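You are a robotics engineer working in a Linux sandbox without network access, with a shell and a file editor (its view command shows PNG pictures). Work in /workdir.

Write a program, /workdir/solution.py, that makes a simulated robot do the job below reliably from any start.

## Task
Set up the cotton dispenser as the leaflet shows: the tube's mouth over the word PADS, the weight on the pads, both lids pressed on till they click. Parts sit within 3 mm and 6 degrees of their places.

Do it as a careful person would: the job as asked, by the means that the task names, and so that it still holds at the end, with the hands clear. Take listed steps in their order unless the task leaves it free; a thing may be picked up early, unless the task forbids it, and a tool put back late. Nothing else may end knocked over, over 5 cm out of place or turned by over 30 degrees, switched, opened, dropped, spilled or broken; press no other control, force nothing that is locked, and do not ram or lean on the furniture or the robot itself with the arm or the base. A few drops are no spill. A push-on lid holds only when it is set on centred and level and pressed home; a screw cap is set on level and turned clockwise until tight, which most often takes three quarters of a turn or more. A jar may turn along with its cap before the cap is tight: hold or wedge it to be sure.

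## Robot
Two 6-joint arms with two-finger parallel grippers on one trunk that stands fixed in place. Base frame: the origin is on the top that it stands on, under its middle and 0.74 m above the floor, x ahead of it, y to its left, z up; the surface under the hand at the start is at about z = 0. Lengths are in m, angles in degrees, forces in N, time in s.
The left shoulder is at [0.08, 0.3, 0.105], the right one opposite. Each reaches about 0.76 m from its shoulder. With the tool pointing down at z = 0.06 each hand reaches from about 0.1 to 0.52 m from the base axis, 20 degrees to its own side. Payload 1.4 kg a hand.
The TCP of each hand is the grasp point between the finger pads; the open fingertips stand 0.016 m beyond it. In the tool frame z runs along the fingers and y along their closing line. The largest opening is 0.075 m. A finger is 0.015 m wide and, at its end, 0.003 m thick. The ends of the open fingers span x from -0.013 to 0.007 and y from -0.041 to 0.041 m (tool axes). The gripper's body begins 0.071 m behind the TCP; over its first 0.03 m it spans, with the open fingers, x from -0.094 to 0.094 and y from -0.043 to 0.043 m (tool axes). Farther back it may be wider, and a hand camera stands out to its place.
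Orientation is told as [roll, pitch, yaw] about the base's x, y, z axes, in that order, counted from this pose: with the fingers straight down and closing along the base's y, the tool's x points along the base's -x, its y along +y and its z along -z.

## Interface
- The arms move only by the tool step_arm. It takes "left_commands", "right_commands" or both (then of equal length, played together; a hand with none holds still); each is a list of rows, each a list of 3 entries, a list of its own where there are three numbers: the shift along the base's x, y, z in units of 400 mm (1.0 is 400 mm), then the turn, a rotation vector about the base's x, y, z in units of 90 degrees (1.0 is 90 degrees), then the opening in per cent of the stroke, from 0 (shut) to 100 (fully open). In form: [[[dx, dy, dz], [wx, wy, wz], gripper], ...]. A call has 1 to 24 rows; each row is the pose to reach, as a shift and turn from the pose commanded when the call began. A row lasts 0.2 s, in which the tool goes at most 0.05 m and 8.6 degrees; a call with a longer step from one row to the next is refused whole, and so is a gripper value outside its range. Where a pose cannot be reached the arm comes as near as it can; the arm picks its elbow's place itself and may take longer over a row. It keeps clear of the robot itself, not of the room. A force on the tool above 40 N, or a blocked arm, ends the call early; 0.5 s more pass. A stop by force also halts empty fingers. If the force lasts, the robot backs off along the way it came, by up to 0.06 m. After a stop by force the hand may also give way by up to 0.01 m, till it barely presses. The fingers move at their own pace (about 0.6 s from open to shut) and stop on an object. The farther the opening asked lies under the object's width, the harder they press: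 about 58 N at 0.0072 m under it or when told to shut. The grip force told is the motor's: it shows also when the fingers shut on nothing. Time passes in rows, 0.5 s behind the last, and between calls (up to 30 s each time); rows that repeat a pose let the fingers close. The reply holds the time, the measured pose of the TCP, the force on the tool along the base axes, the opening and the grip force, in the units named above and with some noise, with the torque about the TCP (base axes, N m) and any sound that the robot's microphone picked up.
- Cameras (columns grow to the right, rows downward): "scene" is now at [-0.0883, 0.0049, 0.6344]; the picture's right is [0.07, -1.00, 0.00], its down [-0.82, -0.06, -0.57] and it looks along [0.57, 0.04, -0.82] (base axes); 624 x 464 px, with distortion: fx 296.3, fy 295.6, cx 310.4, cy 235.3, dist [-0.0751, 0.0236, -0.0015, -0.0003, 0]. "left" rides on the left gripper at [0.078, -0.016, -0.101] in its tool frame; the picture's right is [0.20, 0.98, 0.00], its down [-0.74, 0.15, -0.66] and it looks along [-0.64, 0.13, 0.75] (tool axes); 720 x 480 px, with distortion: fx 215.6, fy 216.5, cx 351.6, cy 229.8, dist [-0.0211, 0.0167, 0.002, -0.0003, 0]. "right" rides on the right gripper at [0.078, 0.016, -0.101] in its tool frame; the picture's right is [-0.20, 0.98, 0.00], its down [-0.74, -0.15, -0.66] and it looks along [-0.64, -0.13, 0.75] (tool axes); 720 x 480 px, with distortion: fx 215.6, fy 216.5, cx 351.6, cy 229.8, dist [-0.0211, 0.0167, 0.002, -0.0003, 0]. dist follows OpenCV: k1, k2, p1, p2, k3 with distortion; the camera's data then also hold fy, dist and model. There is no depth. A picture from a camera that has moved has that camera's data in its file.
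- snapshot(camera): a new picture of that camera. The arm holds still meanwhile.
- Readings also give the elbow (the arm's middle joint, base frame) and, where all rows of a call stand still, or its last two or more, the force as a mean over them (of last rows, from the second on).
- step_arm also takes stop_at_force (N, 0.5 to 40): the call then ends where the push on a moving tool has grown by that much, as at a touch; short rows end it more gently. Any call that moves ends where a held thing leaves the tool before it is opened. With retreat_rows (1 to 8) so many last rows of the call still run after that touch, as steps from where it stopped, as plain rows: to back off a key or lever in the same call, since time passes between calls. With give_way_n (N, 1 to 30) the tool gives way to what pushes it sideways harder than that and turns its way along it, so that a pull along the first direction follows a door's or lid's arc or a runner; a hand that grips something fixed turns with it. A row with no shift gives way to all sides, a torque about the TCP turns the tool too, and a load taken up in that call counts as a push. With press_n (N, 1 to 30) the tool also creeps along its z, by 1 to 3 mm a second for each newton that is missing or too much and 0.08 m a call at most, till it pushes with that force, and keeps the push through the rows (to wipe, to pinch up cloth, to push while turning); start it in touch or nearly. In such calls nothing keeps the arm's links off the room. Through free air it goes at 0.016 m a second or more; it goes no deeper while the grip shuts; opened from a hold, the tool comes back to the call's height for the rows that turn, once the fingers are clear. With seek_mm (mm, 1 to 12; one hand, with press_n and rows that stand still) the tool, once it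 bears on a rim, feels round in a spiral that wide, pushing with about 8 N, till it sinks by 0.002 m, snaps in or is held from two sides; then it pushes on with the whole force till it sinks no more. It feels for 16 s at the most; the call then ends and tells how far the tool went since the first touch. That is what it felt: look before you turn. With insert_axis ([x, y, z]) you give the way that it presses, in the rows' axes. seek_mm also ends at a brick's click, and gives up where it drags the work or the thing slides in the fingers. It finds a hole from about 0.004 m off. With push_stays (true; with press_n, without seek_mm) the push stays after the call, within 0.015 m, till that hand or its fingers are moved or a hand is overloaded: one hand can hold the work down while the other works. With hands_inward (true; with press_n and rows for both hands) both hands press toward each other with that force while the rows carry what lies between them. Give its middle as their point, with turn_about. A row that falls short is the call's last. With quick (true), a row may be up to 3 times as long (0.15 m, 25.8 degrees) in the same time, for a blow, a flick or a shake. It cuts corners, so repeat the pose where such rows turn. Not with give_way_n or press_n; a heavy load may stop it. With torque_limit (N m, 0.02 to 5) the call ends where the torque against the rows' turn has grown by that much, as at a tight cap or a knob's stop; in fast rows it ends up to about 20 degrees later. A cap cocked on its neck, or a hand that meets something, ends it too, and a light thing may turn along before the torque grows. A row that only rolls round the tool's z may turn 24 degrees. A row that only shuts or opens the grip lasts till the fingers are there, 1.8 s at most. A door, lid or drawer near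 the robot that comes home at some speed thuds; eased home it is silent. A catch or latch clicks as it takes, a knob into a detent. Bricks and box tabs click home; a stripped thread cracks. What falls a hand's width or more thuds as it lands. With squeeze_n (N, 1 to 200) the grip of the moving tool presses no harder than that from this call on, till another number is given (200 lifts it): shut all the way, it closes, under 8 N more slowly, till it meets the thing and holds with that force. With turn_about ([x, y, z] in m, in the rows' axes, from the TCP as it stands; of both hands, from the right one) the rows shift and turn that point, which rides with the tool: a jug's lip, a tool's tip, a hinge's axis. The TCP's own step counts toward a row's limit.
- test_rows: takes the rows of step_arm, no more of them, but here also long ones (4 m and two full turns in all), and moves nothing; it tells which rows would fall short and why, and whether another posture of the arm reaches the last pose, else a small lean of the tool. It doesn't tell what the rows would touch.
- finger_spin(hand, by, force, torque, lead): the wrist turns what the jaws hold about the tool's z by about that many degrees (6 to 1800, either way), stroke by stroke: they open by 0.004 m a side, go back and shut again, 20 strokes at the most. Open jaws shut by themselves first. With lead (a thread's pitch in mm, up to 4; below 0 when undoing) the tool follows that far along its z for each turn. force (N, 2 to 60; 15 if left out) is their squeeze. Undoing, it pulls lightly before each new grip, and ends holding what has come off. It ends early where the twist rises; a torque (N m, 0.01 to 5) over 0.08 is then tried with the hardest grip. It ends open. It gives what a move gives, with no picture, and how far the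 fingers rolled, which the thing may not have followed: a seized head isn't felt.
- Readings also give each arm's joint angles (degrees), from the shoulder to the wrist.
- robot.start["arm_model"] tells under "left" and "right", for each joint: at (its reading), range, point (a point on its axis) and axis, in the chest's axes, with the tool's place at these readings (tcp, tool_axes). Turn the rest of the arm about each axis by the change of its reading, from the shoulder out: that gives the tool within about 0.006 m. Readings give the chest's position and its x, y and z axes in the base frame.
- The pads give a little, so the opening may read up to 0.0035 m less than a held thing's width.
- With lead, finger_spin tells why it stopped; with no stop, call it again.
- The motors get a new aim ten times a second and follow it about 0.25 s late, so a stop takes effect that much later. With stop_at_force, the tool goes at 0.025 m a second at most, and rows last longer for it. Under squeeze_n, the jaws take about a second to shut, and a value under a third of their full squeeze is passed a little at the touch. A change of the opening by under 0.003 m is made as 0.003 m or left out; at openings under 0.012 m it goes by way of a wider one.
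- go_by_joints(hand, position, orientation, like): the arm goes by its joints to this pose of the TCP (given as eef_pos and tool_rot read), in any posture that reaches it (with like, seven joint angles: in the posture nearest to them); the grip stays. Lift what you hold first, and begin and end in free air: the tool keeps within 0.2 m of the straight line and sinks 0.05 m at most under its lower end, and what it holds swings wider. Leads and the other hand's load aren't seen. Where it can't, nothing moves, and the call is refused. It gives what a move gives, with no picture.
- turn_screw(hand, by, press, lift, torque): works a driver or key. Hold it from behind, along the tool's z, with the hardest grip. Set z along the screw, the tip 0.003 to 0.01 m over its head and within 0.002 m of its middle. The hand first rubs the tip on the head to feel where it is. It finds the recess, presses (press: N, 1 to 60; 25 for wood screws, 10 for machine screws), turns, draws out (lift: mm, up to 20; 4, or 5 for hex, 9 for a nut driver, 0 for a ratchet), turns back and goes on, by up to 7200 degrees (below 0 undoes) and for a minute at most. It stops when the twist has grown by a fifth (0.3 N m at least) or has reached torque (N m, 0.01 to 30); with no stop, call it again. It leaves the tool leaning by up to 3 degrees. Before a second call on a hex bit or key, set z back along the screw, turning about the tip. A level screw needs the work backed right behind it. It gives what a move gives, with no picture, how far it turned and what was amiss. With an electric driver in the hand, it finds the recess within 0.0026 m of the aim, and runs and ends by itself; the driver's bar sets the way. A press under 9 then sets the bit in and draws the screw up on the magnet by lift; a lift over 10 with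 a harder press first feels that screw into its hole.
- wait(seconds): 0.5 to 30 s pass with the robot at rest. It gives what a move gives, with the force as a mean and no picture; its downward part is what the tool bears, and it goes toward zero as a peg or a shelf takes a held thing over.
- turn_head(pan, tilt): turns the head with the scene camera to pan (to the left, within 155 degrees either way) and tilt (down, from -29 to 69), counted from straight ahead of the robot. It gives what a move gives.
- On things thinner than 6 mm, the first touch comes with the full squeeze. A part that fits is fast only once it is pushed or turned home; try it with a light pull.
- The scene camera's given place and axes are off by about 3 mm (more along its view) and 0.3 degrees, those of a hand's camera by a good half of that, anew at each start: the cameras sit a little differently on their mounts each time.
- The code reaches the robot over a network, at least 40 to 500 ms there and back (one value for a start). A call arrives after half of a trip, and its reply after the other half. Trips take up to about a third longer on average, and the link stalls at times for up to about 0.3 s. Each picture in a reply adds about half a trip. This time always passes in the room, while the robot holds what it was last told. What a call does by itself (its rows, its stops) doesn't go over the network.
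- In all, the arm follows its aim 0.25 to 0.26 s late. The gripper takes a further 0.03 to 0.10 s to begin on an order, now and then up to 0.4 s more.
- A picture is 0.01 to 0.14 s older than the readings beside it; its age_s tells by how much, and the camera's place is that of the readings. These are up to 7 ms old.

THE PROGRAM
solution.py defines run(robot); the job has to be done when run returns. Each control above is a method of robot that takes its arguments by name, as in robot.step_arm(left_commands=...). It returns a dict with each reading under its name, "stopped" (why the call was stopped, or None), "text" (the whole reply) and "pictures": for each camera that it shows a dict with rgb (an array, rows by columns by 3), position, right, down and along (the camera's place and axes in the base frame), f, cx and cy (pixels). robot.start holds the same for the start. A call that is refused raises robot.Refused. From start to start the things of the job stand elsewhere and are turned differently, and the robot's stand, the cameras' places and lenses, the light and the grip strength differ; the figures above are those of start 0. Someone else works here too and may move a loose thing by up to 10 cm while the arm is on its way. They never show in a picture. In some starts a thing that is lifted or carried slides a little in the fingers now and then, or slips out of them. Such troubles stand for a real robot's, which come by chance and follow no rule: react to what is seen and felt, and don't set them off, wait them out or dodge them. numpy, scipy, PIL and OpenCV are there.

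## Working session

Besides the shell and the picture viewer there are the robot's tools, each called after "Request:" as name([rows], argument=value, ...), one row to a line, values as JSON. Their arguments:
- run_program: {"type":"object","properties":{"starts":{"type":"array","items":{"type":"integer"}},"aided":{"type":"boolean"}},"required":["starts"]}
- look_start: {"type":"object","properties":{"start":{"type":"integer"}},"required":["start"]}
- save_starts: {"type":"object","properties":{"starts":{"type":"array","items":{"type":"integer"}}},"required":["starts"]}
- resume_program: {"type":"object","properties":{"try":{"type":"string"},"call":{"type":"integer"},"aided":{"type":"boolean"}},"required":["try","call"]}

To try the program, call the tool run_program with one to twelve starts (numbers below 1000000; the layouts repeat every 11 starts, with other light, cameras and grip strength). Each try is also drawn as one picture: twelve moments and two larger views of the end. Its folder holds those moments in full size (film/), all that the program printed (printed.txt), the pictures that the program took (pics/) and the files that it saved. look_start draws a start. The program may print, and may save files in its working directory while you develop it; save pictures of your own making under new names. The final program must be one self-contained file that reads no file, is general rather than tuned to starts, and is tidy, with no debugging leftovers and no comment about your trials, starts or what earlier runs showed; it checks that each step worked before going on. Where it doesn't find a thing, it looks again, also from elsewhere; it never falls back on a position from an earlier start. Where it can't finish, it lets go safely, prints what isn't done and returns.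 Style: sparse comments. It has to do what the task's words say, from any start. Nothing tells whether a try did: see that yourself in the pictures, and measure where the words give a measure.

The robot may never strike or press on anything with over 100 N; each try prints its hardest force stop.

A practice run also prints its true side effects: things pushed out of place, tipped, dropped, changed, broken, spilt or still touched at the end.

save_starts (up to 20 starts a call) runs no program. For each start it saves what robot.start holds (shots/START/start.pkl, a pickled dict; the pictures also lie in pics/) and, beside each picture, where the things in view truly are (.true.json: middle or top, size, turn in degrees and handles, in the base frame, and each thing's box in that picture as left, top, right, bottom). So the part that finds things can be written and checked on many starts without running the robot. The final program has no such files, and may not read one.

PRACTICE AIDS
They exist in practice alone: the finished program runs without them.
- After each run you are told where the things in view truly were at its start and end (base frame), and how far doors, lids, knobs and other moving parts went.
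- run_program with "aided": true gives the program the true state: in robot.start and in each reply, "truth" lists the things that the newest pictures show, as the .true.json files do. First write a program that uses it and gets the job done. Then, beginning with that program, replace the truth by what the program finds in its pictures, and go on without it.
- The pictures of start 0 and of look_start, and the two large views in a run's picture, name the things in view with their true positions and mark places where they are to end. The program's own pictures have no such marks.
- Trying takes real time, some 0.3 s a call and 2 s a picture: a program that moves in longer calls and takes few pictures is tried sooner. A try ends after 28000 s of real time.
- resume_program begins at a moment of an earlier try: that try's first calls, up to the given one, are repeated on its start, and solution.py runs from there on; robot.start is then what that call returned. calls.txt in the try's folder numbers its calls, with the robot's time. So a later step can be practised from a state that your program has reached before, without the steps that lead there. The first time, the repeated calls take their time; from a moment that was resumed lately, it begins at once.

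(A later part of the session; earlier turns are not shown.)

Request:
run_program(starts=[170,171,172,173,174,175,176,177,178,179,180])

```text
start 170: the program ran to its end; ended at 671 s after 335 calls; force stops 0; side effects: none; picture: runs/052_start170/film.png
truly, at the start (base frame, m): dispenser block middle [0.335, 0.129, 0.014], turned -97.0 degrees; pad tube middle [0.359, 0.29, 0.059], turned -52.0 degrees; cotton pad stack middle [0.271, 0.336, 0.033], turned -90.0 degrees; steel weight middle [0.164, 0.279, 0.012], turned -51.0 degrees; square bud jar middle [0.344, -0.148, 0.044], turned -88.0 degrees; cotton bud sheaf middle [0.357, -0.246, 0.037], turned -96.0 degrees; toner bottle middle [0.441, -0.25, 0.053], turned -62.0 degrees; square bamboo lid middle [0.142, -0.063, 0.014], turned -90.0 degrees; wipe drawer middle [0.395, -0.372, 0.015], turned -89.0 degrees; wipe drawer middle [0.24, -0.37, 0.015], turned -92.0 degrees; wipe drawer middle [0.235, -0.46, 0.015], turned -88.0 degrees; green unit frame middle [0.338, -0.555, 0.059], turned -90.0 degrees; dispenser leaflet middle [0.529, 0.033, 0.133], turned -93.0 degrees; drawer unit leaflet middle [0.549, -0.645, 0.133], turned -90.0 degrees
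truly, at the end (base frame, m): dispenser block middle [0.335, 0.129, 0.014], turned -97.0 degrees; pad tube middle [0.342, 0.19, 0.073], turned -97.0 degrees; cotton pad stack middle [0.34, 0.191, 0.065], turned -129.0 degrees; steel weight middle [0.342, 0.191, 0.109], turned -106.0 degrees; square bud jar middle [0.334, 0.123, 0.058], turned -6.0 degrees; cotton bud sheaf middle [0.333, 0.123, 0.056], turned -41.0 degrees; toner bottle middle [0.327, 0.063, 0.067], turned -98.0 degrees; round bamboo lid middle [0.342, 0.19, 0.139], turned -175.0 degrees; square bamboo lid middle [0.334, 0.123, 0.109], turned -6.0 degrees

start 171: the program ran to its end; ended at 671 s after 382 calls; force stops 0; side effects: none; picture: runs/052_start171/film.png
truly, at the start (base frame, m): dispenser block middle [0.386, 0.102, 0.014], turned -98.0 degrees; pad tube middle [0.376, 0.277, 0.059], turned -47.0 degrees; cotton pad stack middle [0.339, 0.415, 0.033], turned -74.0 degrees; steel weight middle [0.177, 0.238, 0.012], turned -91.0 degrees; square bud jar middle [0.385, -0.144, 0.044], turned -80.0 degrees; cotton bud sheaf middle [0.416, -0.295, 0.037], turned -59.0 degrees; toner bottle middle [0.505, -0.193, 0.053], turned -54.0 degrees; round bamboo lid middle [0.232, 0.362, 0.014], turned -112.0 degrees; square bamboo lid middle [0.28, -0.154, 0.014], turned -54.0 degrees; wipe drawer middle [0.445, -0.372, 0.015], turned -89.0 degrees; wipe drawer middle [0.29, -0.37, 0.015], turned -92.0 degrees; wipe drawer middle [0.285, -0.46, 0.015], turned -88.0 degrees; green unit frame middle [0.388, -0.555, 0.059], turned -90.0 degrees; dispenser leaflet middle [0.581, 0.127, 0.133], turned -91.0 degrees; drawer unit leaflet middle [0.599, -0.645, 0.133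], turned -90.0 degrees
truly, at the end (base frame, m): dispenser block middle [0.386, 0.102, 0.014], turned -98.0 degrees; pad tube middle [0.395, 0.163, 0.073], turned -97.0 degrees; cotton pad stack middle [0.395, 0.163, 0.065], turned 173.0 degrees; steel weight middle [0.394, 0.164, 0.109], turned -120.0 degrees; square bud jar middle [0.385, 0.096, 0.058], turned -8.0 degrees; cotton bud sheaf middle [0.385, 0.096, 0.056], turned 2.0 degrees; toner bottle middle [0.376, 0.037, 0.067], turned -100.0 degrees; round bamboo lid middle [0.395, 0.163, 0.139], turned -179.0 degrees; square bamboo lid middle [0.385, 0.096, 0.109], turned -8.0 degrees
Setback: the jar is not where it was.

start 172: the program ran to its end; ended at 673 s after 332 calls; force stops 0; side effects: none; picture: runs/052_start172/film.png
truly, at the start (base frame, m): dispenser block middle [0.26, 0.273, 0.014], turned -98.0 degrees; pad tube middle [0.423, 0.445, 0.059], turned -75.0 degrees; cotton pad stack middle [0.443, 0.526, 0.033], turned -89.0 degrees; steel weight middle [0.136, 0.383, 0.012], turned -62.0 degrees; square bud jar middle [0.377, 0.034, 0.044], turned -82.0 degrees; cotton bud sheaf middle [0.157, -0.078, 0.037], turned -119.0 degrees; toner bottle middle [0.365, -0.134, 0.053], turned -108.0 degrees; round bamboo lid middle [0.231, 0.459, 0.014], turned -114.0 degrees; square bamboo lid middle [0.12, 0.003, 0.014], turned -80.0 degrees; wipe drawer middle [0.395, -0.222, 0.015], turned -89.0 degrees; green unit frame middle [0.338, -0.405, 0.059], turned -90.0 degrees; wipe drawer middle [0.235, -0.31, 0.015], turned -88.0 degrees; wipe drawer middle [0.24, -0.22, 0.015], turned -92.0 degrees; drawer unit leaflet middle [0.549, -0.495, 0.133], turned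 -90.0 degrees
truly, at the end (base frame, m): dispenser block middle [0.26, 0.273, 0.014], turned -98.0 degrees; pad tube middle [0.268, 0.335, 0.073], turned -98.0 degrees; cotton pad stack middle [0.267, 0.335, 0.065], turned -157.0 degrees; steel weight middle [0.267, 0.334, 0.109], turned -130.0 degrees; square bud jar middle [0.26, 0.268, 0.058], turned -8.0 degrees; cotton bud sheaf middle [0.258, 0.267, 0.056], turned -1.0 degrees; toner bottle middle [0.251, 0.207, 0.067], turned -98.0 degrees; round bamboo lid middle [0.268, 0.335, 0.139], turned -145.0 degrees; square bamboo lid middle [0.26, 0.268, 0.11], turned -8.0 degrees
Setback: the pad stack is not where it was.

start 173: the program ran to its end; ended at 572 s after 342 calls; force stops 0; side effects: none; picture: runs/052_start173/film.png
truly, at the start (base frame, m): dispenser block middle [0.297, 0.122, 0.014], turned -59.0 degrees; pad tube middle [0.36, 0.294, 0.059], turned -78.0 degrees; cotton pad stack middle [0.325, 0.404, 0.033], turned -63.0 degrees; steel weight middle [0.256, 0.283, 0.012], turned -93.0 degrees; square bud jar middle [0.472, -0.101, 0.044], turned -97.0 degrees; cotton bud sheaf middle [0.314, -0.282, 0.037], turned -113.0 degrees; toner bottle middle [0.454, -0.233, 0.053], turned -85.0 degrees; round bamboo lid middle [0.166, 0.307, 0.014], turned -82.0 degrees; square bamboo lid middle [0.333, -0.173, 0.014], turned -52.0 degrees; wipe drawer middle [0.445, -0.372, 0.015], turned -89.0 degrees; wipe drawer middle [0.29, -0.37, 0.015], turned -92.0 degrees; dispenser leaflet middle [0.556, 0.182, 0.133], turned -89.0 degrees; wipe drawer middle [0.285, -0.46, 0.015], turned -88.0 degrees; green unit frame middle [0.388, -0.555, 0.059], turned -90.0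 degrees; drawer unit leaflet middle [0.599, -0.645, 0.133], turned -90.0 degrees
truly, at the end (base frame, m): dispenser block middle [0.297, 0.122, 0.014], turned -59.0 degrees; pad tube middle [0.265, 0.176, 0.073], turned -59.0 degrees; cotton pad stack middle [0.266, 0.175, 0.065], turned 178.0 degrees; steel weight middle [0.265, 0.176, 0.109], turned -123.0 degrees; square bud jar middle [0.3, 0.117, 0.058], turned 31.0 degrees; cotton bud sheaf middle [0.3, 0.118, 0.056], turned -29.0 degrees; toner bottle middle [0.33, 0.065, 0.067], turned -61.0 degrees; round bamboo lid middle [0.265, 0.176, 0.139], turned -172.0 degrees; square bamboo lid middle [0.3, 0.117, 0.109], turned -59.0 degrees

start 174: the program ran to its end; ended at 590 s after 324 calls; force stops 0; side effects: none; picture: runs/052_start174/film.png
truly, at the start (base frame, m): dispenser block middle [0.39, 0.106, 0.014], turned -81.0 degrees; pad tube middle [0.459, 0.312, 0.059], turned -52.0 degrees; cotton pad stack middle [0.269, 0.415, 0.033], turned -114.0 degrees; steel weight middle [0.206, 0.197, 0.012], turned -128.0 degrees; square bud jar middle [0.424, -0.131, 0.044], turned -115.0 degrees; cotton bud sheaf middle [0.198, -0.226, 0.037], turned -75.0 degrees; toner bottle middle [0.448, -0.254, 0.053], turned -84.0 degrees; round bamboo lid middle [0.162, 0.31, 0.014], turned -76.0 degrees; square bamboo lid middle [0.255, -0.121, 0.014], turned -101.0 degrees; wipe drawer middle [0.445, -0.372, 0.015], turned -89.0 degrees; wipe drawer middle [0.29, -0.37, 0.015], turned -92.0 degrees; wipe drawer middle [0.285, -0.46, 0.015], turned -88.0 degrees; green unit frame middle [0.388, -0.555, 0.059], turned -90.0 degrees; dispenser leaflet middle [0.594, 0.025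, 0.133], turned -88.0 degrees; drawer unit leaflet middle [0.599, -0.645, 0.133], turned -90.0 degrees
truly, at the end (base frame, m): dispenser block middle [0.39, 0.106, 0.014], turned -81.0 degrees; pad tube middle [0.381, 0.167, 0.073], turned -82.0 degrees; cotton pad stack middle [0.381, 0.167, 0.065], turned 169.0 degrees; steel weight middle [0.38, 0.167, 0.109], turned -136.0 degrees; square bud jar middle [0.391, 0.1, 0.058], turned -81.0 degrees; cotton bud sheaf middle [0.39, 0.1, 0.056], turned 3.0 degrees; toner bottle middle [0.399, 0.041, 0.067], turned -83.0 degrees; round bamboo lid middle [0.381, 0.167, 0.139], turned -150.0 degrees; square bamboo lid middle [0.391, 0.1, 0.109], turned 9.0 degrees
Setback: the pad stack is not where it was.

start 175: the program ran to its end; ended at 594 s after 337 calls; force stops 0; side effects: none; picture: runs/052_start175/film.png
truly, at the start (base frame, m): dispenser block middle [0.282, 0.125, 0.014], turned -93.0 degrees; pad tube middle [0.407, 0.309, 0.059], turned -85.0 degrees; cotton pad stack middle [0.415, 0.411, 0.033], turned -81.0 degrees; steel weight middle [0.205, 0.303, 0.012], turned -117.0 degrees; square bud jar middle [0.344, -0.14, 0.044], turned -95.0 degrees; cotton bud sheaf middle [0.145, -0.234, 0.037], turned -104.0 degrees; toner bottle middle [0.359, -0.217, 0.053], turned -65.0 degrees; round bamboo lid middle [0.217, 0.417, 0.014], turned -52.0 degrees; square bamboo lid middle [0.199, -0.135, 0.014], turned -54.0 degrees; wipe drawer middle [0.395, -0.322, 0.015], turned -89.0 degrees; wipe drawer middle [0.24, -0.32, 0.015], turned -92.0 degrees; wipe drawer middle [0.235, -0.41, 0.015], turned -88.0 degrees; green unit frame middle [0.338, -0.505, 0.059],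 turned -90.0 degrees; dispenser leaflet middle [0.525, 0.03, 0.133], turned -97.0 degrees; drawer unit leaflet middle [0.549, -0.595, 0.133], turned -90.0 degrees
truly, at the end (base frame, m): dispenser block middle [0.282, 0.125, 0.014], turned -93.0 degrees; pad tube middle [0.285, 0.188, 0.073], turned -93.0 degrees; cotton pad stack middle [0.286, 0.187, 0.065], turned -130.0 degrees; steel weight middle [0.285, 0.188, 0.109], turned -179.0 degrees; square bud jar middle [0.282, 0.119, 0.058], turned -3.0 degrees; cotton bud sheaf middle [0.282, 0.119, 0.056], turned -62.0 degrees; toner bottle middle [0.279, 0.059, 0.067], turned -94.0 degrees; round bamboo lid middle [0.285, 0.188, 0.139], turned -137.0 degrees; square bamboo lid middle [0.282, 0.119, 0.109], turned -3.0 degrees

start 176: the program ran to its end; ended at 640 s after 373 calls; force stops 0; side effects: none; picture: runs/052_start176/film.png
truly, at the start (base frame, m): dispenser block middle [0.355, 0.114, 0.014], turned -121.0 degrees; pad tube middle [0.324, 0.285, 0.059], turned -24.0 degrees; cotton pad stack middle [0.234, 0.347, 0.033], turned -112.0 degrees; steel weight middle [0.168, 0.183, 0.012], turned -74.0 degrees; square bud jar middle [0.499, -0.148, 0.044], turned -88.0 degrees; cotton bud sheaf middle [0.426, -0.297, 0.037], turned -82.0 degrees; toner bottle middle [0.511, -0.257, 0.053], turned -64.0 degrees; round bamboo lid middle [0.158, 0.347, 0.014], turned -84.0 degrees; square bamboo lid middle [0.207, -0.197, 0.014], turned -89.0 degrees; wipe drawer middle [0.445, -0.372, 0.015], turned -89.0 degrees; wipe drawer middle [0.29, -0.37, 0.015], turned -92.0 degrees; wipe drawer middle [0.285, -0.46, 0.015], turned -88.0 degrees; dispenser leaflet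 middle [0.595, 0.116, 0.133], turned -93.0 degrees; green unit frame middle [0.388, -0.555, 0.059], turned -90.0 degrees; drawer unit leaflet middle [0.599, -0.645, 0.133], turned -90.0 degrees
truly, at the end (base frame, m): dispenser block middle [0.355, 0.114, 0.014], turned -121.0 degrees; pad tube middle [0.386, 0.166, 0.073], turned -122.0 degrees; cotton pad stack middle [0.387, 0.166, 0.065], turned -165.0 degrees; steel weight middle [0.387, 0.167, 0.109], turned -75.0 degrees; square bud jar middle [0.352, 0.109, 0.058], turned -30.0 degrees; cotton bud sheaf middle [0.351, 0.11, 0.056], turned -28.0 degrees; toner bottle middle [0.32, 0.057, 0.067], turned -122.0 degrees; round bamboo lid middle [0.386, 0.166, 0.139], turned 170.0 degrees; square bamboo lid middle [0.352, 0.109, 0.109], turned -30.0 degrees

start 177: the program ran to its end; ended at 508 s after 279 calls; force stops 0; side effects: none; picture: runs/052_start177/film.png
truly, at the start (base frame, m): dispenser block middle [0.371, 0.115, 0.014], turned -105.0 degrees; pad tube middle [0.374, 0.288, 0.059], turned -59.0 degrees; cotton pad stack middle [0.482, 0.385, 0.033], turned -92.0 degrees; steel weight middle [0.252, 0.285, 0.012], turned -95.0 degrees; square bud jar middle [0.465, -0.215, 0.044], turned -93.0 degrees; cotton bud sheaf middle [0.341, -0.254, 0.037], turned -84.0 degrees; toner bottle middle [0.519, -0.291, 0.053], turned -71.0 degrees; round bamboo lid middle [0.244, 0.366, 0.014], turned -123.0 degrees; square bamboo lid middle [0.211, -0.216, 0.014], turned -116.0 degrees; wipe drawer middle [0.445, -0.372, 0.015], turned -89.0 degrees; wipe drawer middle [0.29, -0.37, 0.015], turned -92.0 degrees; wipe drawer middle [0.285, -0.46, 0.015], turned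 -88.0 degrees; green unit frame middle [0.388, -0.555, 0.059], turned -90.0 degrees; dispenser leaflet middle [0.58, 0.046, 0.133], turned -93.0 degrees; drawer unit leaflet middle [0.599, -0.645, 0.133], turned -90.0 degrees
truly, at the end (base frame, m): dispenser block middle [0.371, 0.115, 0.014], turned -105.0 degrees; pad tube middle [0.386, 0.175, 0.073], turned -106.0 degrees; cotton pad stack middle [0.387, 0.176, 0.065], turned -122.0 degrees; steel weight middle [0.385, 0.175, 0.109], turned -126.0 degrees; square bud jar middle [0.369, 0.109, 0.058], turned -15.0 degrees; cotton bud sheaf middle [0.369, 0.108, 0.056], turned -38.0 degrees; toner bottle middle [0.354, 0.051, 0.067], turned -106.0 degrees; round bamboo lid middle [0.386, 0.175, 0.139], turned -176.0 degrees; square bamboo lid middle [0.369, 0.109, 0.109], turned -15.0 degrees

start 178: the program ran to its end; ended at 711 s after 367 calls; force stops 0; side effects: none; picture: runs/052_start178/film.png
truly, at the start (base frame, m): dispenser block middle [0.321, 0.108, 0.014], turned -58.0 degrees; pad tube middle [0.283, 0.283, 0.059], turned -21.0 degrees; cotton pad stack middle [0.27, 0.399, 0.033], turned -83.0 degrees; steel weight middle [0.18, 0.232, 0.012], turned -78.0 degrees; square bud jar middle [0.403, -0.173, 0.044], turned -67.0 degrees; cotton bud sheaf middle [0.342, -0.294, 0.037], turned -120.0 degrees; toner bottle middle [0.454, -0.24, 0.053], turned -91.0 degrees; round bamboo lid middle [0.182, 0.365, 0.014], turned -102.0 degrees; square bamboo lid middle [0.172, -0.106, 0.014], turned -106.0 degrees; wipe drawer middle [0.445, -0.372, 0.015], turned -89.0 degrees; wipe drawer middle [0.29, -0.37, 0.015], turned -92.0 degrees; wipe drawer middle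 [0.285, -0.46, 0.015], turned -88.0 degrees; green unit frame middle [0.388, -0.555, 0.059], turned -90.0 degrees; dispenser leaflet middle [0.582, 0.02, 0.133], turned -90.0 degrees; drawer unit leaflet middle [0.599, -0.645, 0.133], turned -90.0 degrees
truly, at the end (base frame, m): dispenser block middle [0.321, 0.108, 0.014], turned -58.0 degrees; pad tube middle [0.288, 0.161, 0.073], turned -58.0 degrees; cotton pad stack middle [0.289, 0.16, 0.065], turned -118.0 degrees; steel weight middle [0.287, 0.161, 0.109], turned -29.0 degrees; square bud jar middle [0.325, 0.103, 0.058], turned 33.0 degrees; cotton bud sheaf middle [0.325, 0.102, 0.056], turned -29.0 degrees; toner bottle middle [0.356, 0.052, 0.067], turned -59.0 degrees; round bamboo lid middle [0.288, 0.161, 0.139], turned 162.0 degrees; square bamboo lid middle [0.325, 0.103, 0.109], turned 33.0 degrees
Setback: the left arm was stopped (stopped in row 10 (left hand): the held thing left the tool; the commanded pose is now the measured one).
Setback: the right arm was stopped (stopped in row 6 (right hand): the held thing left the tool; the commanded pose is now the measured one).

start 179: the program ran to its end; ended at 592 s after 312 calls; force stops 0; side effects: none; picture: runs/052_start179/film.png
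truly, at the start (base frame, m): dispenser block middle [0.342, 0.216, 0.014], turned -88.0 degrees; pad tube middle [0.39, 0.401, 0.059], turned -28.0 degrees; cotton pad stack middle [0.475, 0.393, 0.033], turned -104.0 degrees; steel weight middle [0.186, 0.322, 0.012], turned -54.0 degrees; square bud jar middle [0.358, -0.143, 0.044], turned -87.0 degrees; cotton bud sheaf middle [0.236, -0.147, 0.037], turned -112.0 degrees; toner bottle middle [0.483, -0.199, 0.053], turned -84.0 degrees; square bamboo lid middle [0.25, 0.011, 0.014], turned -84.0 degrees; wipe drawer middle [0.445, -0.272, 0.015], turned -89.0 degrees; wipe drawer middle [0.29, -0.27, 0.015], turned -92.0 degrees; wipe drawer middle [0.285, -0.36, 0.015], turned -88.0 degrees; green unit frame middle [0.388, -0.455, 0.059], turned -90.0 degrees; dispenser leaflet middle [0.548, 0.113, 0.133], turned -85.0 degrees; drawer unit leaflet middle [0.599, -0.545, 0.133], turned -90.0 degrees
truly, at the end (base frame, m): dispenser block middle [0.342, 0.216, 0.014], turned -88.0 degrees; pad tube middle [0.34, 0.278, 0.073], turned -89.0 degrees; cotton pad stack middle [0.34, 0.278, 0.065], turned -169.0 degrees; steel weight middle [0.34, 0.278, 0.109], turned -105.0 degrees; square bud jar middle [0.342, 0.21, 0.058], turned -88.0 degrees; cotton bud sheaf middle [0.341, 0.21, 0.056], turned -117.0 degrees; toner bottle middle [0.344, 0.15, 0.067], turned -88.0 degrees; round bamboo lid middle [0.34, 0.278, 0.139], turned -158.0 degrees; square bamboo lid middle [0.342, 0.21, 0.109], turned 2.0 degrees

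start 180: the program ran to its end; ended at 577 s after 296 calls; force stops 0; side effects: none; picture: runs/052_start180/film.png
truly, at the start (base frame, m): dispenser block middle [0.376, 0.125, 0.014], turned -66.0 degrees; pad tube middle [0.397, 0.295, 0.059], turned -47.0 degrees; cotton pad stack middle [0.335, 0.408, 0.033], turned -104.0 degrees; steel weight middle [0.178, 0.172, 0.012], turned -69.0 degrees; square bud jar middle [0.392, -0.145, 0.044], turned -131.0 degrees; cotton bud sheaf middle [0.263, -0.163, 0.037], turned -111.0 degrees; toner bottle middle [0.442, -0.278, 0.053], turned -95.0 degrees; round bamboo lid middle [0.252, 0.294, 0.014], turned -105.0 degrees; square bamboo lid middle [0.161, -0.125, 0.014], turned -91.0 degrees; wipe drawer middle [0.445, -0.372, 0.015], turned -89.0 degrees; wipe drawer middle [0.29, -0.37, 0.015], turned -92.0 degrees; wipe drawer middle [0.285, -0.46, 0.015], turned -88.0 degrees; dispenser leaflet middle [0.587, 0.097, 0.133], turned -91.0 degrees; green unit frame middle [0.388, -0.555, 0.059], turned -90.0 degrees; drawer unit leaflet middle [0.599, -0.645, 0.133], turned -90.0 degrees
truly, at the end (base frame, m): dispenser block middle [0.376, 0.125, 0.014], turned -66.0 degrees; pad tube middle [0.35, 0.182, 0.073], turned -66.0 degrees; cotton pad stack middle [0.351, 0.181, 0.065], turned 145.0 degrees; steel weight middle [0.35, 0.183, 0.109], turned -60.0 degrees; square bud jar middle [0.379, 0.12, 0.058], turned -66.0 degrees; cotton bud sheaf middle [0.378, 0.119, 0.056], turned -62.0 degrees; toner bottle middle [0.402, 0.065, 0.067], turned -67.0 degrees; round bamboo lid middle [0.35, 0.182, 0.139], turned -141.0 degrees; square bamboo lid middle [0.379, 0.12, 0.109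], turned 25.0 degrees
Setback: the toner faces another way.
```

```bash
cd /workdir; ls runs/052_start178; cat > /tmp/m.py <<'E'
import numpy as np
R={170:"335 129 -97|342 190 -97|340 191|342 191|334 123 -6|333 123|327 63 -98|342 190|334 123 -6",
171:"386 102 -98|395 163 -97|395 163|394 164|385 96 -8|385 96|376 37 -100|395 163|385 96 -8",
172:"260 273 -98|268 335 -98|267 335|267 334|260 268 -8|258 267|251 207 -98|268 335|260 268 -8",
173:"297 122 -59|265 176 -59|266 175|265 176|300 117 31|300 118|330 65 -61|265 176|300 117 -59",
174:"390 106 -81|381 167 -82|381 167|380 167|391 100 -81|390 100|399 41 -83|381 167|391 100 9",
175:"282 125 -93|285 188 -93|286 187|285 188|282 119 -3|282 119|279 59 -94|285 188|282 119 -3",
176:"355 114 -121|386 166 -122|387 166|387 167|352 109 -30|351 110|320 57 -122|386 166|352 109 -30",
177:"371 115 -105|386 175 -106|387 176|385 175|369 109 -15|369 108|354 51 -106|386 175|369 109 -15",
178:"321 108 -58|288 161 -58|289 160|287 161|325 103 33|325 102|356 52 -59|288 161|325 103 33",
179:"342 216 -88|340 278 -89|340 278|340 278|342 210 -88|341 210|344 150 -88|340 278|342 210 2",
180:"376 125 -66|350 182 -66|351 181|350 183|379 120 -66|378 119|402 65 -67|350 182|379 120 25"}
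X=[-61.5,-61.5,-61.5,6.4,6.4,66.25,-61.5,6.4];P=[360,0,0,90,0,360,0,90]
for s,l in R.items():
    b,*v=[list(map(float,p.split())) for p in l.split('|')];a=np.radians(b[2])
    print(s,'worst mm %.1f'%max(np.hypot(p[0]-b[0]-x*np.cos(a),p[1]-b[1]-x*np.sin(a)) for p,x in zip(v,X)),'worst deg',max(abs((p[2]-b[2]+k/2)%k-k/2) for p,k in zip(v,P) if k))
E
python /tmp/m.py
```

```text
calls.txt
film
film.png
pics
printed.txt
solution.py
170 worst mm 2.7 worst deg 1.0
171 worst mm 1.2 worst deg 2.0
172 worst mm 1.9 worst deg 0.0
173 worst mm 1.5 worst deg 2.0
174 worst mm 1.4 worst deg 2.0
175 worst mm 1.6 worst deg 1.0
176 worst mm 1.6 worst deg 1.0
177 worst mm 2.0 worst deg 1.0
178 worst mm 1.6 worst deg 1.0
179 worst mm 1.3 worst deg 1.0
180 worst mm 2.1 worst deg 1.0
```

View /workdir/runs/052_start178/film.png

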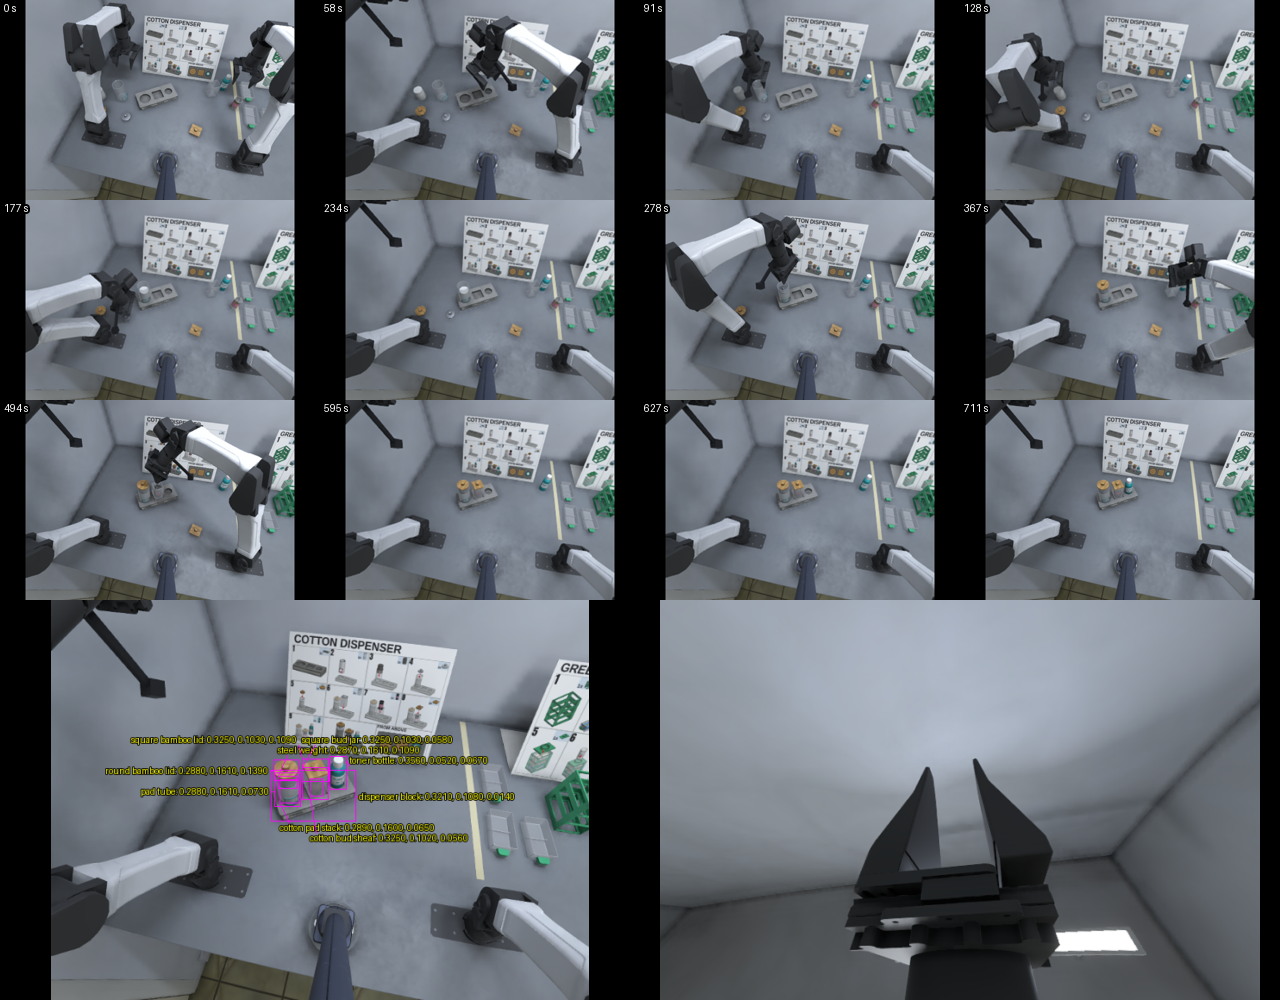

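Request:
run_program(starts=[181,182,183,184,185,186,187,188,189,190,191,192])

```text
start 181: the program ran to its end; ended at 569 s after 319 calls; force stops 0; side effects: none; picture: runs/053_start181/film.png
truly, at the start (base frame, m): dispenser block middle [0.335, 0.129, 0.014], turned -97.0 degrees; pad tube middle [0.359, 0.29, 0.059], turned -52.0 degrees; cotton pad stack middle [0.271, 0.336, 0.033], turned -90.0 degrees; steel weight middle [0.164, 0.279, 0.012], turned -51.0 degrees; square bud jar middle [0.344, -0.148, 0.044], turned -88.0 degrees; cotton bud sheaf middle [0.357, -0.246, 0.037], turned -96.0 degrees; toner bottle middle [0.441, -0.25, 0.053], turned -62.0 degrees; square bamboo lid middle [0.142, -0.063, 0.014], turned -90.0 degrees; wipe drawer middle [0.395, -0.372, 0.015], turned -89.0 degrees; wipe drawer middle [0.24, -0.37, 0.015], turned -92.0 degrees; wipe drawer middle [0.235, -0.46, 0.015], turned -88.0 degrees; green unit frame middle [0.338, -0.555, 0.059], turned -90.0 degrees; dispenser leaflet middle [0.529, 0.033, 0.133], turned -93.0 degrees; drawer unit leaflet middle [0.549, -0.645, 0.133], turned -90.0 degrees
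truly, at the end (base frame, m): dispenser block middle [0.335, 0.129, 0.014], turned -97.0 degrees; pad tube middle [0.342, 0.19, 0.073], turned -97.0 degrees; cotton pad stack middle [0.343, 0.189, 0.065], turned -127.0 degrees; steel weight middle [0.342, 0.19, 0.109], turned -109.0 degrees; square bud jar middle [0.334, 0.123, 0.058], turned -6.0 degrees; cotton bud sheaf middle [0.334, 0.122, 0.056], turned -41.0 degrees; toner bottle middle [0.328, 0.063, 0.067], turned -97.0 degrees; round bamboo lid middle [0.342, 0.19, 0.139], turned 177.0 degrees; square bamboo lid middle [0.334, 0.123, 0.109], turned -6.0 degrees

start 182: the program ran to its end; ended at 683 s after 327 calls; force stops 0; side effects: none; picture: runs/053_start182/film.png
truly, at the start (base frame, m): dispenser block middle [0.386, 0.102, 0.014], turned -98.0 degrees; pad tube middle [0.376, 0.277, 0.059], turned -47.0 degrees; cotton pad stack middle [0.339, 0.415, 0.033], turned -74.0 degrees; steel weight middle [0.177, 0.238, 0.012], turned -91.0 degrees; square bud jar middle [0.385, -0.144, 0.044], turned -80.0 degrees; cotton bud sheaf middle [0.416, -0.295, 0.037], turned -59.0 degrees; toner bottle middle [0.505, -0.193, 0.053], turned -54.0 degrees; round bamboo lid middle [0.232, 0.362, 0.014], turned -112.0 degrees; square bamboo lid middle [0.28, -0.154, 0.014], turned -54.0 degrees; wipe drawer middle [0.445, -0.372, 0.015], turned -89.0 degrees; wipe drawer middle [0.29, -0.37, 0.015], turned -92.0 degrees; wipe drawer middle [0.285, -0.46, 0.015], turned -88.0 degrees; green unit frame middle [0.388, -0.555, 0.059], turned -90.0 degrees; dispenser leaflet middle [0.581, 0.127, 0.133], turned -91.0 degrees; drawer unit leaflet middle [0.599, -0.645, 0.133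], turned -90.0 degrees
truly, at the end (base frame, m): dispenser block middle [0.386, 0.102, 0.014], turned -98.0 degrees; pad tube middle [0.395, 0.163, 0.073], turned -100.0 degrees; cotton pad stack middle [0.393, 0.163, 0.065], turned 158.0 degrees; steel weight middle [0.394, 0.163, 0.109], turned -122.0 degrees; square bud jar middle [0.386, 0.096, 0.058], turned -8.0 degrees; cotton bud sheaf middle [0.386, 0.096, 0.056], turned 3.0 degrees; toner bottle middle [0.376, 0.037, 0.067], turned -100.0 degrees; round bamboo lid middle [0.395, 0.163, 0.139], turned 179.0 degrees; square bamboo lid middle [0.386, 0.096, 0.109], turned -8.0 degrees
Setback: the jar is not where it was.

start 183: the program ran to its end; ended at 717 s after 390 calls; force stops 0; side effects: none; picture: runs/053_start183/film.png
truly, at the start (base frame, m): dispenser block middle [0.26, 0.273, 0.014], turned -98.0 degrees; pad tube middle [0.423, 0.445, 0.059], turned -75.0 degrees; cotton pad stack middle [0.443, 0.526, 0.033], turned -89.0 degrees; steel weight middle [0.136, 0.383, 0.012], turned -62.0 degrees; square bud jar middle [0.377, 0.034, 0.044], turned -82.0 degrees; cotton bud sheaf middle [0.157, -0.078, 0.037], turned -119.0 degrees; toner bottle middle [0.365, -0.134, 0.053], turned -108.0 degrees; round bamboo lid middle [0.231, 0.459, 0.014], turned -114.0 degrees; square bamboo lid middle [0.12, 0.003, 0.014], turned -80.0 degrees; wipe drawer middle [0.395, -0.222, 0.015], turned -89.0 degrees; green unit frame middle [0.338, -0.405, 0.059], turned -90.0 degrees; wipe drawer middle [0.235, -0.31, 0.015], turned -88.0 degrees; wipe drawer middle [0.24, -0.22, 0.015], turned -92.0 degrees; drawer unit leaflet middle [0.549, -0.495, 0.133], turned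 -90.0 degrees
truly, at the end (base frame, m): dispenser block middle [0.26, 0.273, 0.014], turned -98.0 degrees; pad tube middle [0.268, 0.335, 0.073], turned -97.0 degrees; cotton pad stack middle [0.267, 0.335, 0.065], turned -111.0 degrees; steel weight middle [0.268, 0.336, 0.109], turned -130.0 degrees; square bud jar middle [0.26, 0.267, 0.058], turned -8.0 degrees; cotton bud sheaf middle [0.26, 0.268, 0.056], turned -7.0 degrees; toner bottle middle [0.251, 0.207, 0.067], turned -98.0 degrees; round bamboo lid middle [0.268, 0.335, 0.139], turned -144.0 degrees; square bamboo lid middle [0.26, 0.267, 0.109], turned -8.0 degrees

start 184: the program ran to its end; ended at 616 s after 315 calls; force stops 0; side effects: none; picture: runs/053_start184/film.png
truly, at the start (base frame, m): dispenser block middle [0.297, 0.122, 0.014], turned -59.0 degrees; pad tube middle [0.36, 0.294, 0.059], turned -78.0 degrees; cotton pad stack middle [0.325, 0.404, 0.033], turned -63.0 degrees; steel weight middle [0.256, 0.283, 0.012], turned -93.0 degrees; square bud jar middle [0.472, -0.101, 0.044], turned -97.0 degrees; cotton bud sheaf middle [0.314, -0.282, 0.037], turned -113.0 degrees; toner bottle middle [0.454, -0.233, 0.053], turned -85.0 degrees; round bamboo lid middle [0.166, 0.307, 0.014], turned -82.0 degrees; square bamboo lid middle [0.333, -0.173, 0.014], turned -52.0 degrees; wipe drawer middle [0.445, -0.372, 0.015], turned -89.0 degrees; wipe drawer middle [0.29, -0.37, 0.015], turned -92.0 degrees; dispenser leaflet middle [0.556, 0.182, 0.133], turned -89.0 degrees; wipe drawer middle [0.285, -0.46, 0.015], turned -88.0 degrees; green unit frame middle [0.388, -0.555, 0.059], turned -90.0 degrees; drawer unit leaflet middle [0.599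, -0.645, 0.133], turned -90.0 degrees
truly, at the end (base frame, m): dispenser block middle [0.297, 0.122, 0.014], turned -59.0 degrees; pad tube middle [0.265, 0.176, 0.073], turned -60.0 degrees; cotton pad stack middle [0.264, 0.176, 0.065], turned -164.0 degrees; steel weight middle [0.264, 0.176, 0.109], turned -130.0 degrees; square bud jar middle [0.3, 0.117, 0.058], turned 32.0 degrees; cotton bud sheaf middle [0.299, 0.117, 0.056], turned -29.0 degrees; toner bottle middle [0.33, 0.065, 0.067], turned -60.0 degrees; round bamboo lid middle [0.265, 0.176, 0.139], turned -157.0 degrees; square bamboo lid middle [0.3, 0.117, 0.109], turned -58.0 degrees
Setback: the left arm was stopped (stopped in row 7 (left hand): the held thing left the tool; the commanded pose is now the measured one).

start 185: the program ran to its end; ended at 561 s after 307 calls; force stops 0; side effects: none; picture: runs/053_start185/film.png
truly, at the start (base frame, m): dispenser block middle [0.39, 0.106, 0.014], turned -81.0 degrees; pad tube middle [0.459, 0.312, 0.059], turned -52.0 degrees; cotton pad stack middle [0.269, 0.415, 0.033], turned -114.0 degrees; steel weight middle [0.206, 0.197, 0.012], turned -128.0 degrees; square bud jar middle [0.424, -0.131, 0.044], turned -115.0 degrees; cotton bud sheaf middle [0.198, -0.226, 0.037], turned -75.0 degrees; toner bottle middle [0.448, -0.254, 0.053], turned -83.0 degrees; round bamboo lid middle [0.162, 0.31, 0.014], turned -76.0 degrees; square bamboo lid middle [0.255, -0.121, 0.014], turned -101.0 degrees; wipe drawer middle [0.445, -0.372, 0.015], turned -89.0 degrees; wipe drawer middle [0.29, -0.37, 0.015], turned -92.0 degrees; wipe drawer middle [0.285, -0.46, 0.015], turned -88.0 degrees; green unit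 frame middle [0.388, -0.555, 0.059], turned -90.0 degrees; dispenser leaflet middle [0.594, 0.025, 0.133], turned -88.0 degrees; drawer unit leaflet middle [0.599, -0.645, 0.133], turned -90.0 degrees
truly, at the end (base frame, m): dispenser block middle [0.39, 0.106, 0.014], turned -81.0 degrees; pad tube middle [0.381, 0.166, 0.073], turned -82.0 degrees; cotton pad stack middle [0.381, 0.166, 0.065], turned 134.0 degrees; steel weight middle [0.381, 0.167, 0.109], turned -134.0 degrees; square bud jar middle [0.391, 0.099, 0.058], turned -81.0 degrees; cotton bud sheaf middle [0.392, 0.099, 0.056], turned 1.0 degrees; toner bottle middle [0.4, 0.04, 0.067], turned -82.0 degrees; round bamboo lid middle [0.381, 0.166, 0.139], turned -107.0 degrees; square bamboo lid middle [0.391, 0.099, 0.109], turned 9.0 degrees
Setback: the round lid is not where it was.

start 186: the program ran to its end; ended at 759 s after 368 calls; force stops 0; side effects: none; picture: runs/053_start186/film.png
truly, at the start (base frame, m): dispenser block middle [0.282, 0.125, 0.014], turned -93.0 degrees; pad tube middle [0.407, 0.309, 0.059], turned -85.0 degrees; cotton pad stack middle [0.415, 0.411, 0.033], turned -81.0 degrees; steel weight middle [0.205, 0.303, 0.012], turned -117.0 degrees; square bud jar middle [0.344, -0.14, 0.044], turned -95.0 degrees; cotton bud sheaf middle [0.145, -0.234, 0.037], turned -104.0 degrees; toner bottle middle [0.359, -0.217, 0.053], turned -65.0 degrees; round bamboo lid middle [0.217, 0.417, 0.014], turned -52.0 degrees; square bamboo lid middle [0.199, -0.135, 0.014], turned -54.0 degrees; wipe drawer middle [0.395, -0.322, 0.015], turned -89.0 degrees; wipe drawer middle [0.24, -0.32, 0.015], turned -92.0 degrees; wipe drawer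 middle [0.235, -0.41, 0.015], turned -88.0 degrees; green unit frame middle [0.338, -0.505, 0.059], turned -90.0 degrees; dispenser leaflet middle [0.525, 0.03, 0.133], turned -97.0 degrees; drawer unit leaflet middle [0.549, -0.595, 0.133], turned -90.0 degrees
truly, at the end (base frame, m): dispenser block middle [0.282, 0.125, 0.014], turned -93.0 degrees; pad tube middle [0.285, 0.187, 0.073], turned -94.0 degrees; cotton pad stack middle [0.286, 0.187, 0.065], turned -130.0 degrees; steel weight middle [0.286, 0.187, 0.109], turned 173.0 degrees; square bud jar middle [0.281, 0.119, 0.058], turned -3.0 degrees; cotton bud sheaf middle [0.281, 0.119, 0.056], turned -55.0 degrees; toner bottle middle [0.278, 0.059, 0.067], turned -93.0 degrees; round bamboo lid middle [0.285, 0.187, 0.139], turned -137.0 degrees; square bamboo lid middle [0.281, 0.119, 0.109], turned -3.0 degrees

start 187: the program ran to its end; ended at 577 s after 328 calls; force stops 0; side effects: none; picture: runs/053_start187/film.png
truly, at the start (base frame, m): dispenser block middle [0.355, 0.114, 0.014], turned -121.0 degrees; pad tube middle [0.324, 0.285, 0.059], turned -24.0 degrees; cotton pad stack middle [0.234, 0.347, 0.033], turned -112.0 degrees; steel weight middle [0.168, 0.183, 0.012], turned -74.0 degrees; square bud jar middle [0.499, -0.148, 0.044], turned -88.0 degrees; cotton bud sheaf middle [0.426, -0.297, 0.037], turned -82.0 degrees; toner bottle middle [0.511, -0.257, 0.053], turned -64.0 degrees; round bamboo lid middle [0.158, 0.347, 0.014], turned -84.0 degrees; square bamboo lid middle [0.207, -0.197, 0.014], turned -89.0 degrees; wipe drawer middle [0.445, -0.372, 0.015], turned -89.0 degrees; wipe drawer middle [0.29, -0.37, 0.015], turned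 -92.0 degrees; wipe drawer middle [0.285, -0.46, 0.015], turned -88.0 degrees; dispenser leaflet middle [0.595, 0.116, 0.133], turned -93.0 degrees; green unit frame middle [0.388, -0.555, 0.059], turned -90.0 degrees; drawer unit leaflet middle [0.599, -0.645, 0.133], turned -90.0 degrees
truly, at the end (base frame, m): dispenser block middle [0.355, 0.114, 0.014], turned -121.0 degrees; pad tube middle [0.386, 0.167, 0.073], turned -121.0 degrees; cotton pad stack middle [0.388, 0.167, 0.065], turned -164.0 degrees; steel weight middle [0.386, 0.166, 0.109], turned -75.0 degrees; square bud jar middle [0.352, 0.109, 0.058], turned -30.0 degrees; cotton bud sheaf middle [0.352, 0.109, 0.056], turned -30.0 degrees; toner bottle middle [0.32, 0.057, 0.067], turned -122.0 degrees; round bamboo lid middle [0.386, 0.167, 0.139], turned 170.0 degrees; square bamboo lid middle [0.352, 0.109, 0.109], turned -30.0 degrees

start 188: the program ran to its end; ended at 566 s after 323 calls; force stops 0; side effects: none; picture: runs/053_start188/film.png
truly, at the start (base frame, m): dispenser block middle [0.371, 0.115, 0.014], turned -105.0 degrees; pad tube middle [0.374, 0.288, 0.059], turned -59.0 degrees; cotton pad stack middle [0.482, 0.385, 0.033], turned -92.0 degrees; steel weight middle [0.252, 0.285, 0.012], turned -95.0 degrees; square bud jar middle [0.465, -0.215, 0.044], turned -93.0 degrees; cotton bud sheaf middle [0.341, -0.254, 0.037], turned -84.0 degrees; toner bottle middle [0.519, -0.291, 0.053], turned -71.0 degrees; round bamboo lid middle [0.244, 0.366, 0.014], turned -123.0 degrees; square bamboo lid middle [0.211, -0.216, 0.014], turned -116.0 degrees; wipe drawer middle [0.445, -0.372, 0.015], turned -89.0 degrees; wipe drawer middle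 [0.29, -0.37, 0.015], turned -92.0 degrees; wipe drawer middle [0.285, -0.46, 0.015], turned -88.0 degrees; green unit frame middle [0.388, -0.555, 0.059], turned -90.0 degrees; dispenser leaflet middle [0.58, 0.046, 0.133], turned -93.0 degrees; drawer unit leaflet middle [0.599, -0.645, 0.133], turned -90.0 degrees
truly, at the end (base frame, m): dispenser block middle [0.371, 0.115, 0.014], turned -105.0 degrees; pad tube middle [0.386, 0.175, 0.073], turned -105.0 degrees; cotton pad stack middle [0.387, 0.175, 0.065], turned -121.0 degrees; steel weight middle [0.387, 0.174, 0.109], turned -125.0 degrees; square bud jar middle [0.369, 0.109, 0.058], turned -14.0 degrees; cotton bud sheaf middle [0.37, 0.109, 0.056], turned -39.0 degrees; toner bottle middle [0.355, 0.051, 0.067], turned -106.0 degrees; round bamboo lid middle [0.386, 0.175, 0.139], turned -175.0 degrees; square bamboo lid middle [0.369, 0.109, 0.109], turned -14.0 degrees

start 189: the program ran to its end; ended at 920 s after 469 calls; force stops 0; side effects: none; picture: runs/053_start189/film.png
truly, at the start (base frame, m): dispenser block middle [0.321, 0.108, 0.014], turned -58.0 degrees; pad tube middle [0.283, 0.283, 0.059], turned -20.0 degrees; cotton pad stack middle [0.27, 0.399, 0.033], turned -83.0 degrees; steel weight middle [0.18, 0.232, 0.012], turned -78.0 degrees; square bud jar middle [0.403, -0.173, 0.044], turned -67.0 degrees; cotton bud sheaf middle [0.342, -0.294, 0.037], turned -120.0 degrees; toner bottle middle [0.454, -0.24, 0.053], turned -90.0 degrees; round bamboo lid middle [0.182, 0.365, 0.014], turned -102.0 degrees; square bamboo lid middle [0.172, -0.106, 0.014], turned -106.0 degrees; wipe drawer middle [0.445, -0.372, 0.015], turned -89.0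 degrees; wipe drawer middle [0.29, -0.37, 0.015], turned -92.0 degrees; wipe drawer middle [0.285, -0.46, 0.015], turned -88.0 degrees; green unit frame middle [0.388, -0.555, 0.059], turned -90.0 degrees; dispenser leaflet middle [0.582, 0.02, 0.133], turned -90.0 degrees; drawer unit leaflet middle [0.599, -0.645, 0.133], turned -90.0 degrees
truly, at the end (base frame, m): dispenser block middle [0.321, 0.108, 0.014], turned -58.0 degrees; pad tube middle [0.288, 0.161, 0.073], turned -57.0 degrees; cotton pad stack middle [0.288, 0.16, 0.065], turned -118.0 degrees; steel weight middle [0.288, 0.16, 0.109], turned -108.0 degrees; square bud jar middle [0.325, 0.103, 0.058], turned 123.0 degrees; cotton bud sheaf middle [0.325, 0.102, 0.056], turned -31.0 degrees; toner bottle middle [0.357, 0.052, 0.067], turned -56.0 degrees; round bamboo lid middle [0.288, 0.161, 0.139], turned 170.0 degrees; square bamboo lid middle [0.325, 0.103, 0.109], turned -57.0 degrees
Setback: the left arm was stopped (stopped in row 6 (left hand): the held thing left the tool; the commanded pose is now the measured one).
Setback: the right arm was stopped (stopped in row 5 (right hand): the held thing left the tool; the commanded pose is now the measured one).

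start 190: the program ran to its end; ended at 605 s after 326 calls; force stops 0; side effects: none; picture: runs/053_start190/film.png
truly, at the start (base frame, m): dispenser block middle [0.342, 0.216, 0.014], turned -88.0 degrees; pad tube middle [0.39, 0.401, 0.059], turned -28.0 degrees; cotton pad stack middle [0.475, 0.393, 0.033], turned -104.0 degrees; steel weight middle [0.186, 0.322, 0.012], turned -54.0 degrees; square bud jar middle [0.358, -0.143, 0.044], turned -87.0 degrees; cotton bud sheaf middle [0.236, -0.147, 0.037], turned -112.0 degrees; toner bottle middle [0.483, -0.199, 0.053], turned -84.0 degrees; square bamboo lid middle [0.25, 0.011, 0.014], turned -84.0 degrees; wipe drawer middle [0.445, -0.272, 0.015], turned -89.0 degrees; wipe drawer middle [0.29, -0.27, 0.015], turned -92.0 degrees; wipe drawer middle [0.285, -0.36, 0.015], turned -88.0 degrees; green unit frame middle [0.388, -0.455, 0.059], turned -90.0 degrees; dispenser leaflet middle [0.548, 0.113, 0.133], turned -85.0 degrees; drawer unit leaflet middle [0.599, -0.545, 0.133], turned -90.0 degrees
truly, at the end (base frame, m): dispenser block middle [0.342, 0.216, 0.014], turned -88.0 degrees; pad tube middle [0.34, 0.278, 0.073], turned -88.0 degrees; cotton pad stack middle [0.34, 0.277, 0.065], turned -169.0 degrees; steel weight middle [0.339, 0.278, 0.109], turned -104.0 degrees; square bud jar middle [0.342, 0.21, 0.058], turned -87.0 degrees; cotton bud sheaf middle [0.343, 0.211, 0.056], turned -116.0 degrees; toner bottle middle [0.343, 0.15, 0.067], turned -89.0 degrees; round bamboo lid middle [0.34, 0.278, 0.139], turned -157.0 degrees; square bamboo lid middle [0.342, 0.21, 0.109], turned 3.0 degrees

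start 191: the program ran to its end; ended at 644 s after 330 calls; force stops 0; side effects: none; picture: runs/053_start191/film.png
truly, at the start (base frame, m): dispenser block middle [0.376, 0.125, 0.014], turned -66.0 degrees; pad tube middle [0.397, 0.295, 0.059], turned -47.0 degrees; cotton pad stack middle [0.335, 0.408, 0.033], turned -104.0 degrees; steel weight middle [0.178, 0.172, 0.012], turned -69.0 degrees; square bud jar middle [0.392, -0.145, 0.044], turned -131.0 degrees; cotton bud sheaf middle [0.263, -0.163, 0.037], turned -111.0 degrees; toner bottle middle [0.442, -0.278, 0.053], turned -95.0 degrees; round bamboo lid middle [0.252, 0.294, 0.014], turned -105.0 degrees; square bamboo lid middle [0.161, -0.125, 0.014], turned -91.0 degrees; wipe drawer middle [0.445, -0.372, 0.015], turned -89.0 degrees; wipe drawer middle [0.29, -0.37, 0.015], turned -92.0 degrees; wipe drawer middle [0.285, -0.46, 0.015], turned -88.0 degrees; dispenser leaflet middle [0.587, 0.097, 0.133], turned -91.0 degrees; green unit frame middle [0.388, -0.555, 0.059], turned -90.0 degrees; drawer unit leaflet middle [0.599, -0.645, 0.133], turned -90.0 degrees
truly, at the end (base frame, m): dispenser block middle [0.376, 0.125, 0.014], turned -66.0 degrees; pad tube middle [0.351, 0.182, 0.073], turned -66.0 degrees; cotton pad stack middle [0.352, 0.182, 0.065], turned 145.0 degrees; steel weight middle [0.35, 0.182, 0.109], turned -60.0 degrees; square bud jar middle [0.378, 0.119, 0.058], turned -66.0 degrees; cotton bud sheaf middle [0.378, 0.119, 0.056], turned -65.0 degrees; toner bottle middle [0.402, 0.065, 0.067], turned -67.0 degrees; round bamboo lid middle [0.351, 0.182, 0.139], turned -141.0 degrees; square bamboo lid middle [0.378, 0.119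, 0.109], turned 24.0 degrees

start 192: the program ran to its end; ended at 621 s after 353 calls; force stops 0; side effects: none; picture: runs/053_start192/film.png
truly, at the start (base frame, m): dispenser block middle [0.335, 0.129, 0.014], turned -97.0 degrees; pad tube middle [0.359, 0.29, 0.059], turned -52.0 degrees; cotton pad stack middle [0.271, 0.336, 0.033], turned -90.0 degrees; steel weight middle [0.164, 0.279, 0.012], turned -51.0 degrees; square bud jar middle [0.344, -0.148, 0.044], turned -88.0 degrees; cotton bud sheaf middle [0.357, -0.246, 0.037], turned -96.0 degrees; toner bottle middle [0.441, -0.25, 0.053], turned -62.0 degrees; square bamboo lid middle [0.142, -0.063, 0.014], turned -90.0 degrees; wipe drawer middle [0.395, -0.372, 0.015], turned -89.0 degrees; wipe drawer middle [0.24, -0.37, 0.015], turned -92.0 degrees; wipe drawer middle [0.235, -0.46, 0.015], turned -88.0 degrees; green unit frame middle [0.338, -0.555, 0.059], turned -90.0 degrees; dispenser leaflet middle [0.529, 0.033, 0.133], turned -93.0 degrees; drawer unit leaflet middle [0.549, -0.645, 0.133], turned -90.0 degrees
truly, at the end (base frame, m): dispenser block middle [0.335, 0.129, 0.014], turned -97.0 degrees; pad tube middle [0.341, 0.19, 0.073], turned -97.0 degrees; cotton pad stack middle [0.342, 0.189, 0.065], turned -127.0 degrees; steel weight middle [0.341, 0.19, 0.109], turned -110.0 degrees; square bud jar middle [0.334, 0.122, 0.058], turned -6.0 degrees; cotton bud sheaf middle [0.334, 0.123, 0.056], turned -41.0 degrees; toner bottle middle [0.326, 0.063, 0.067], turned -97.0 degrees; round bamboo lid middle [0.341, 0.19, 0.139], turned -175.0 degrees; square bamboo lid middle [0.334, 0.122, 0.109], turned -6.0 degrees
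```

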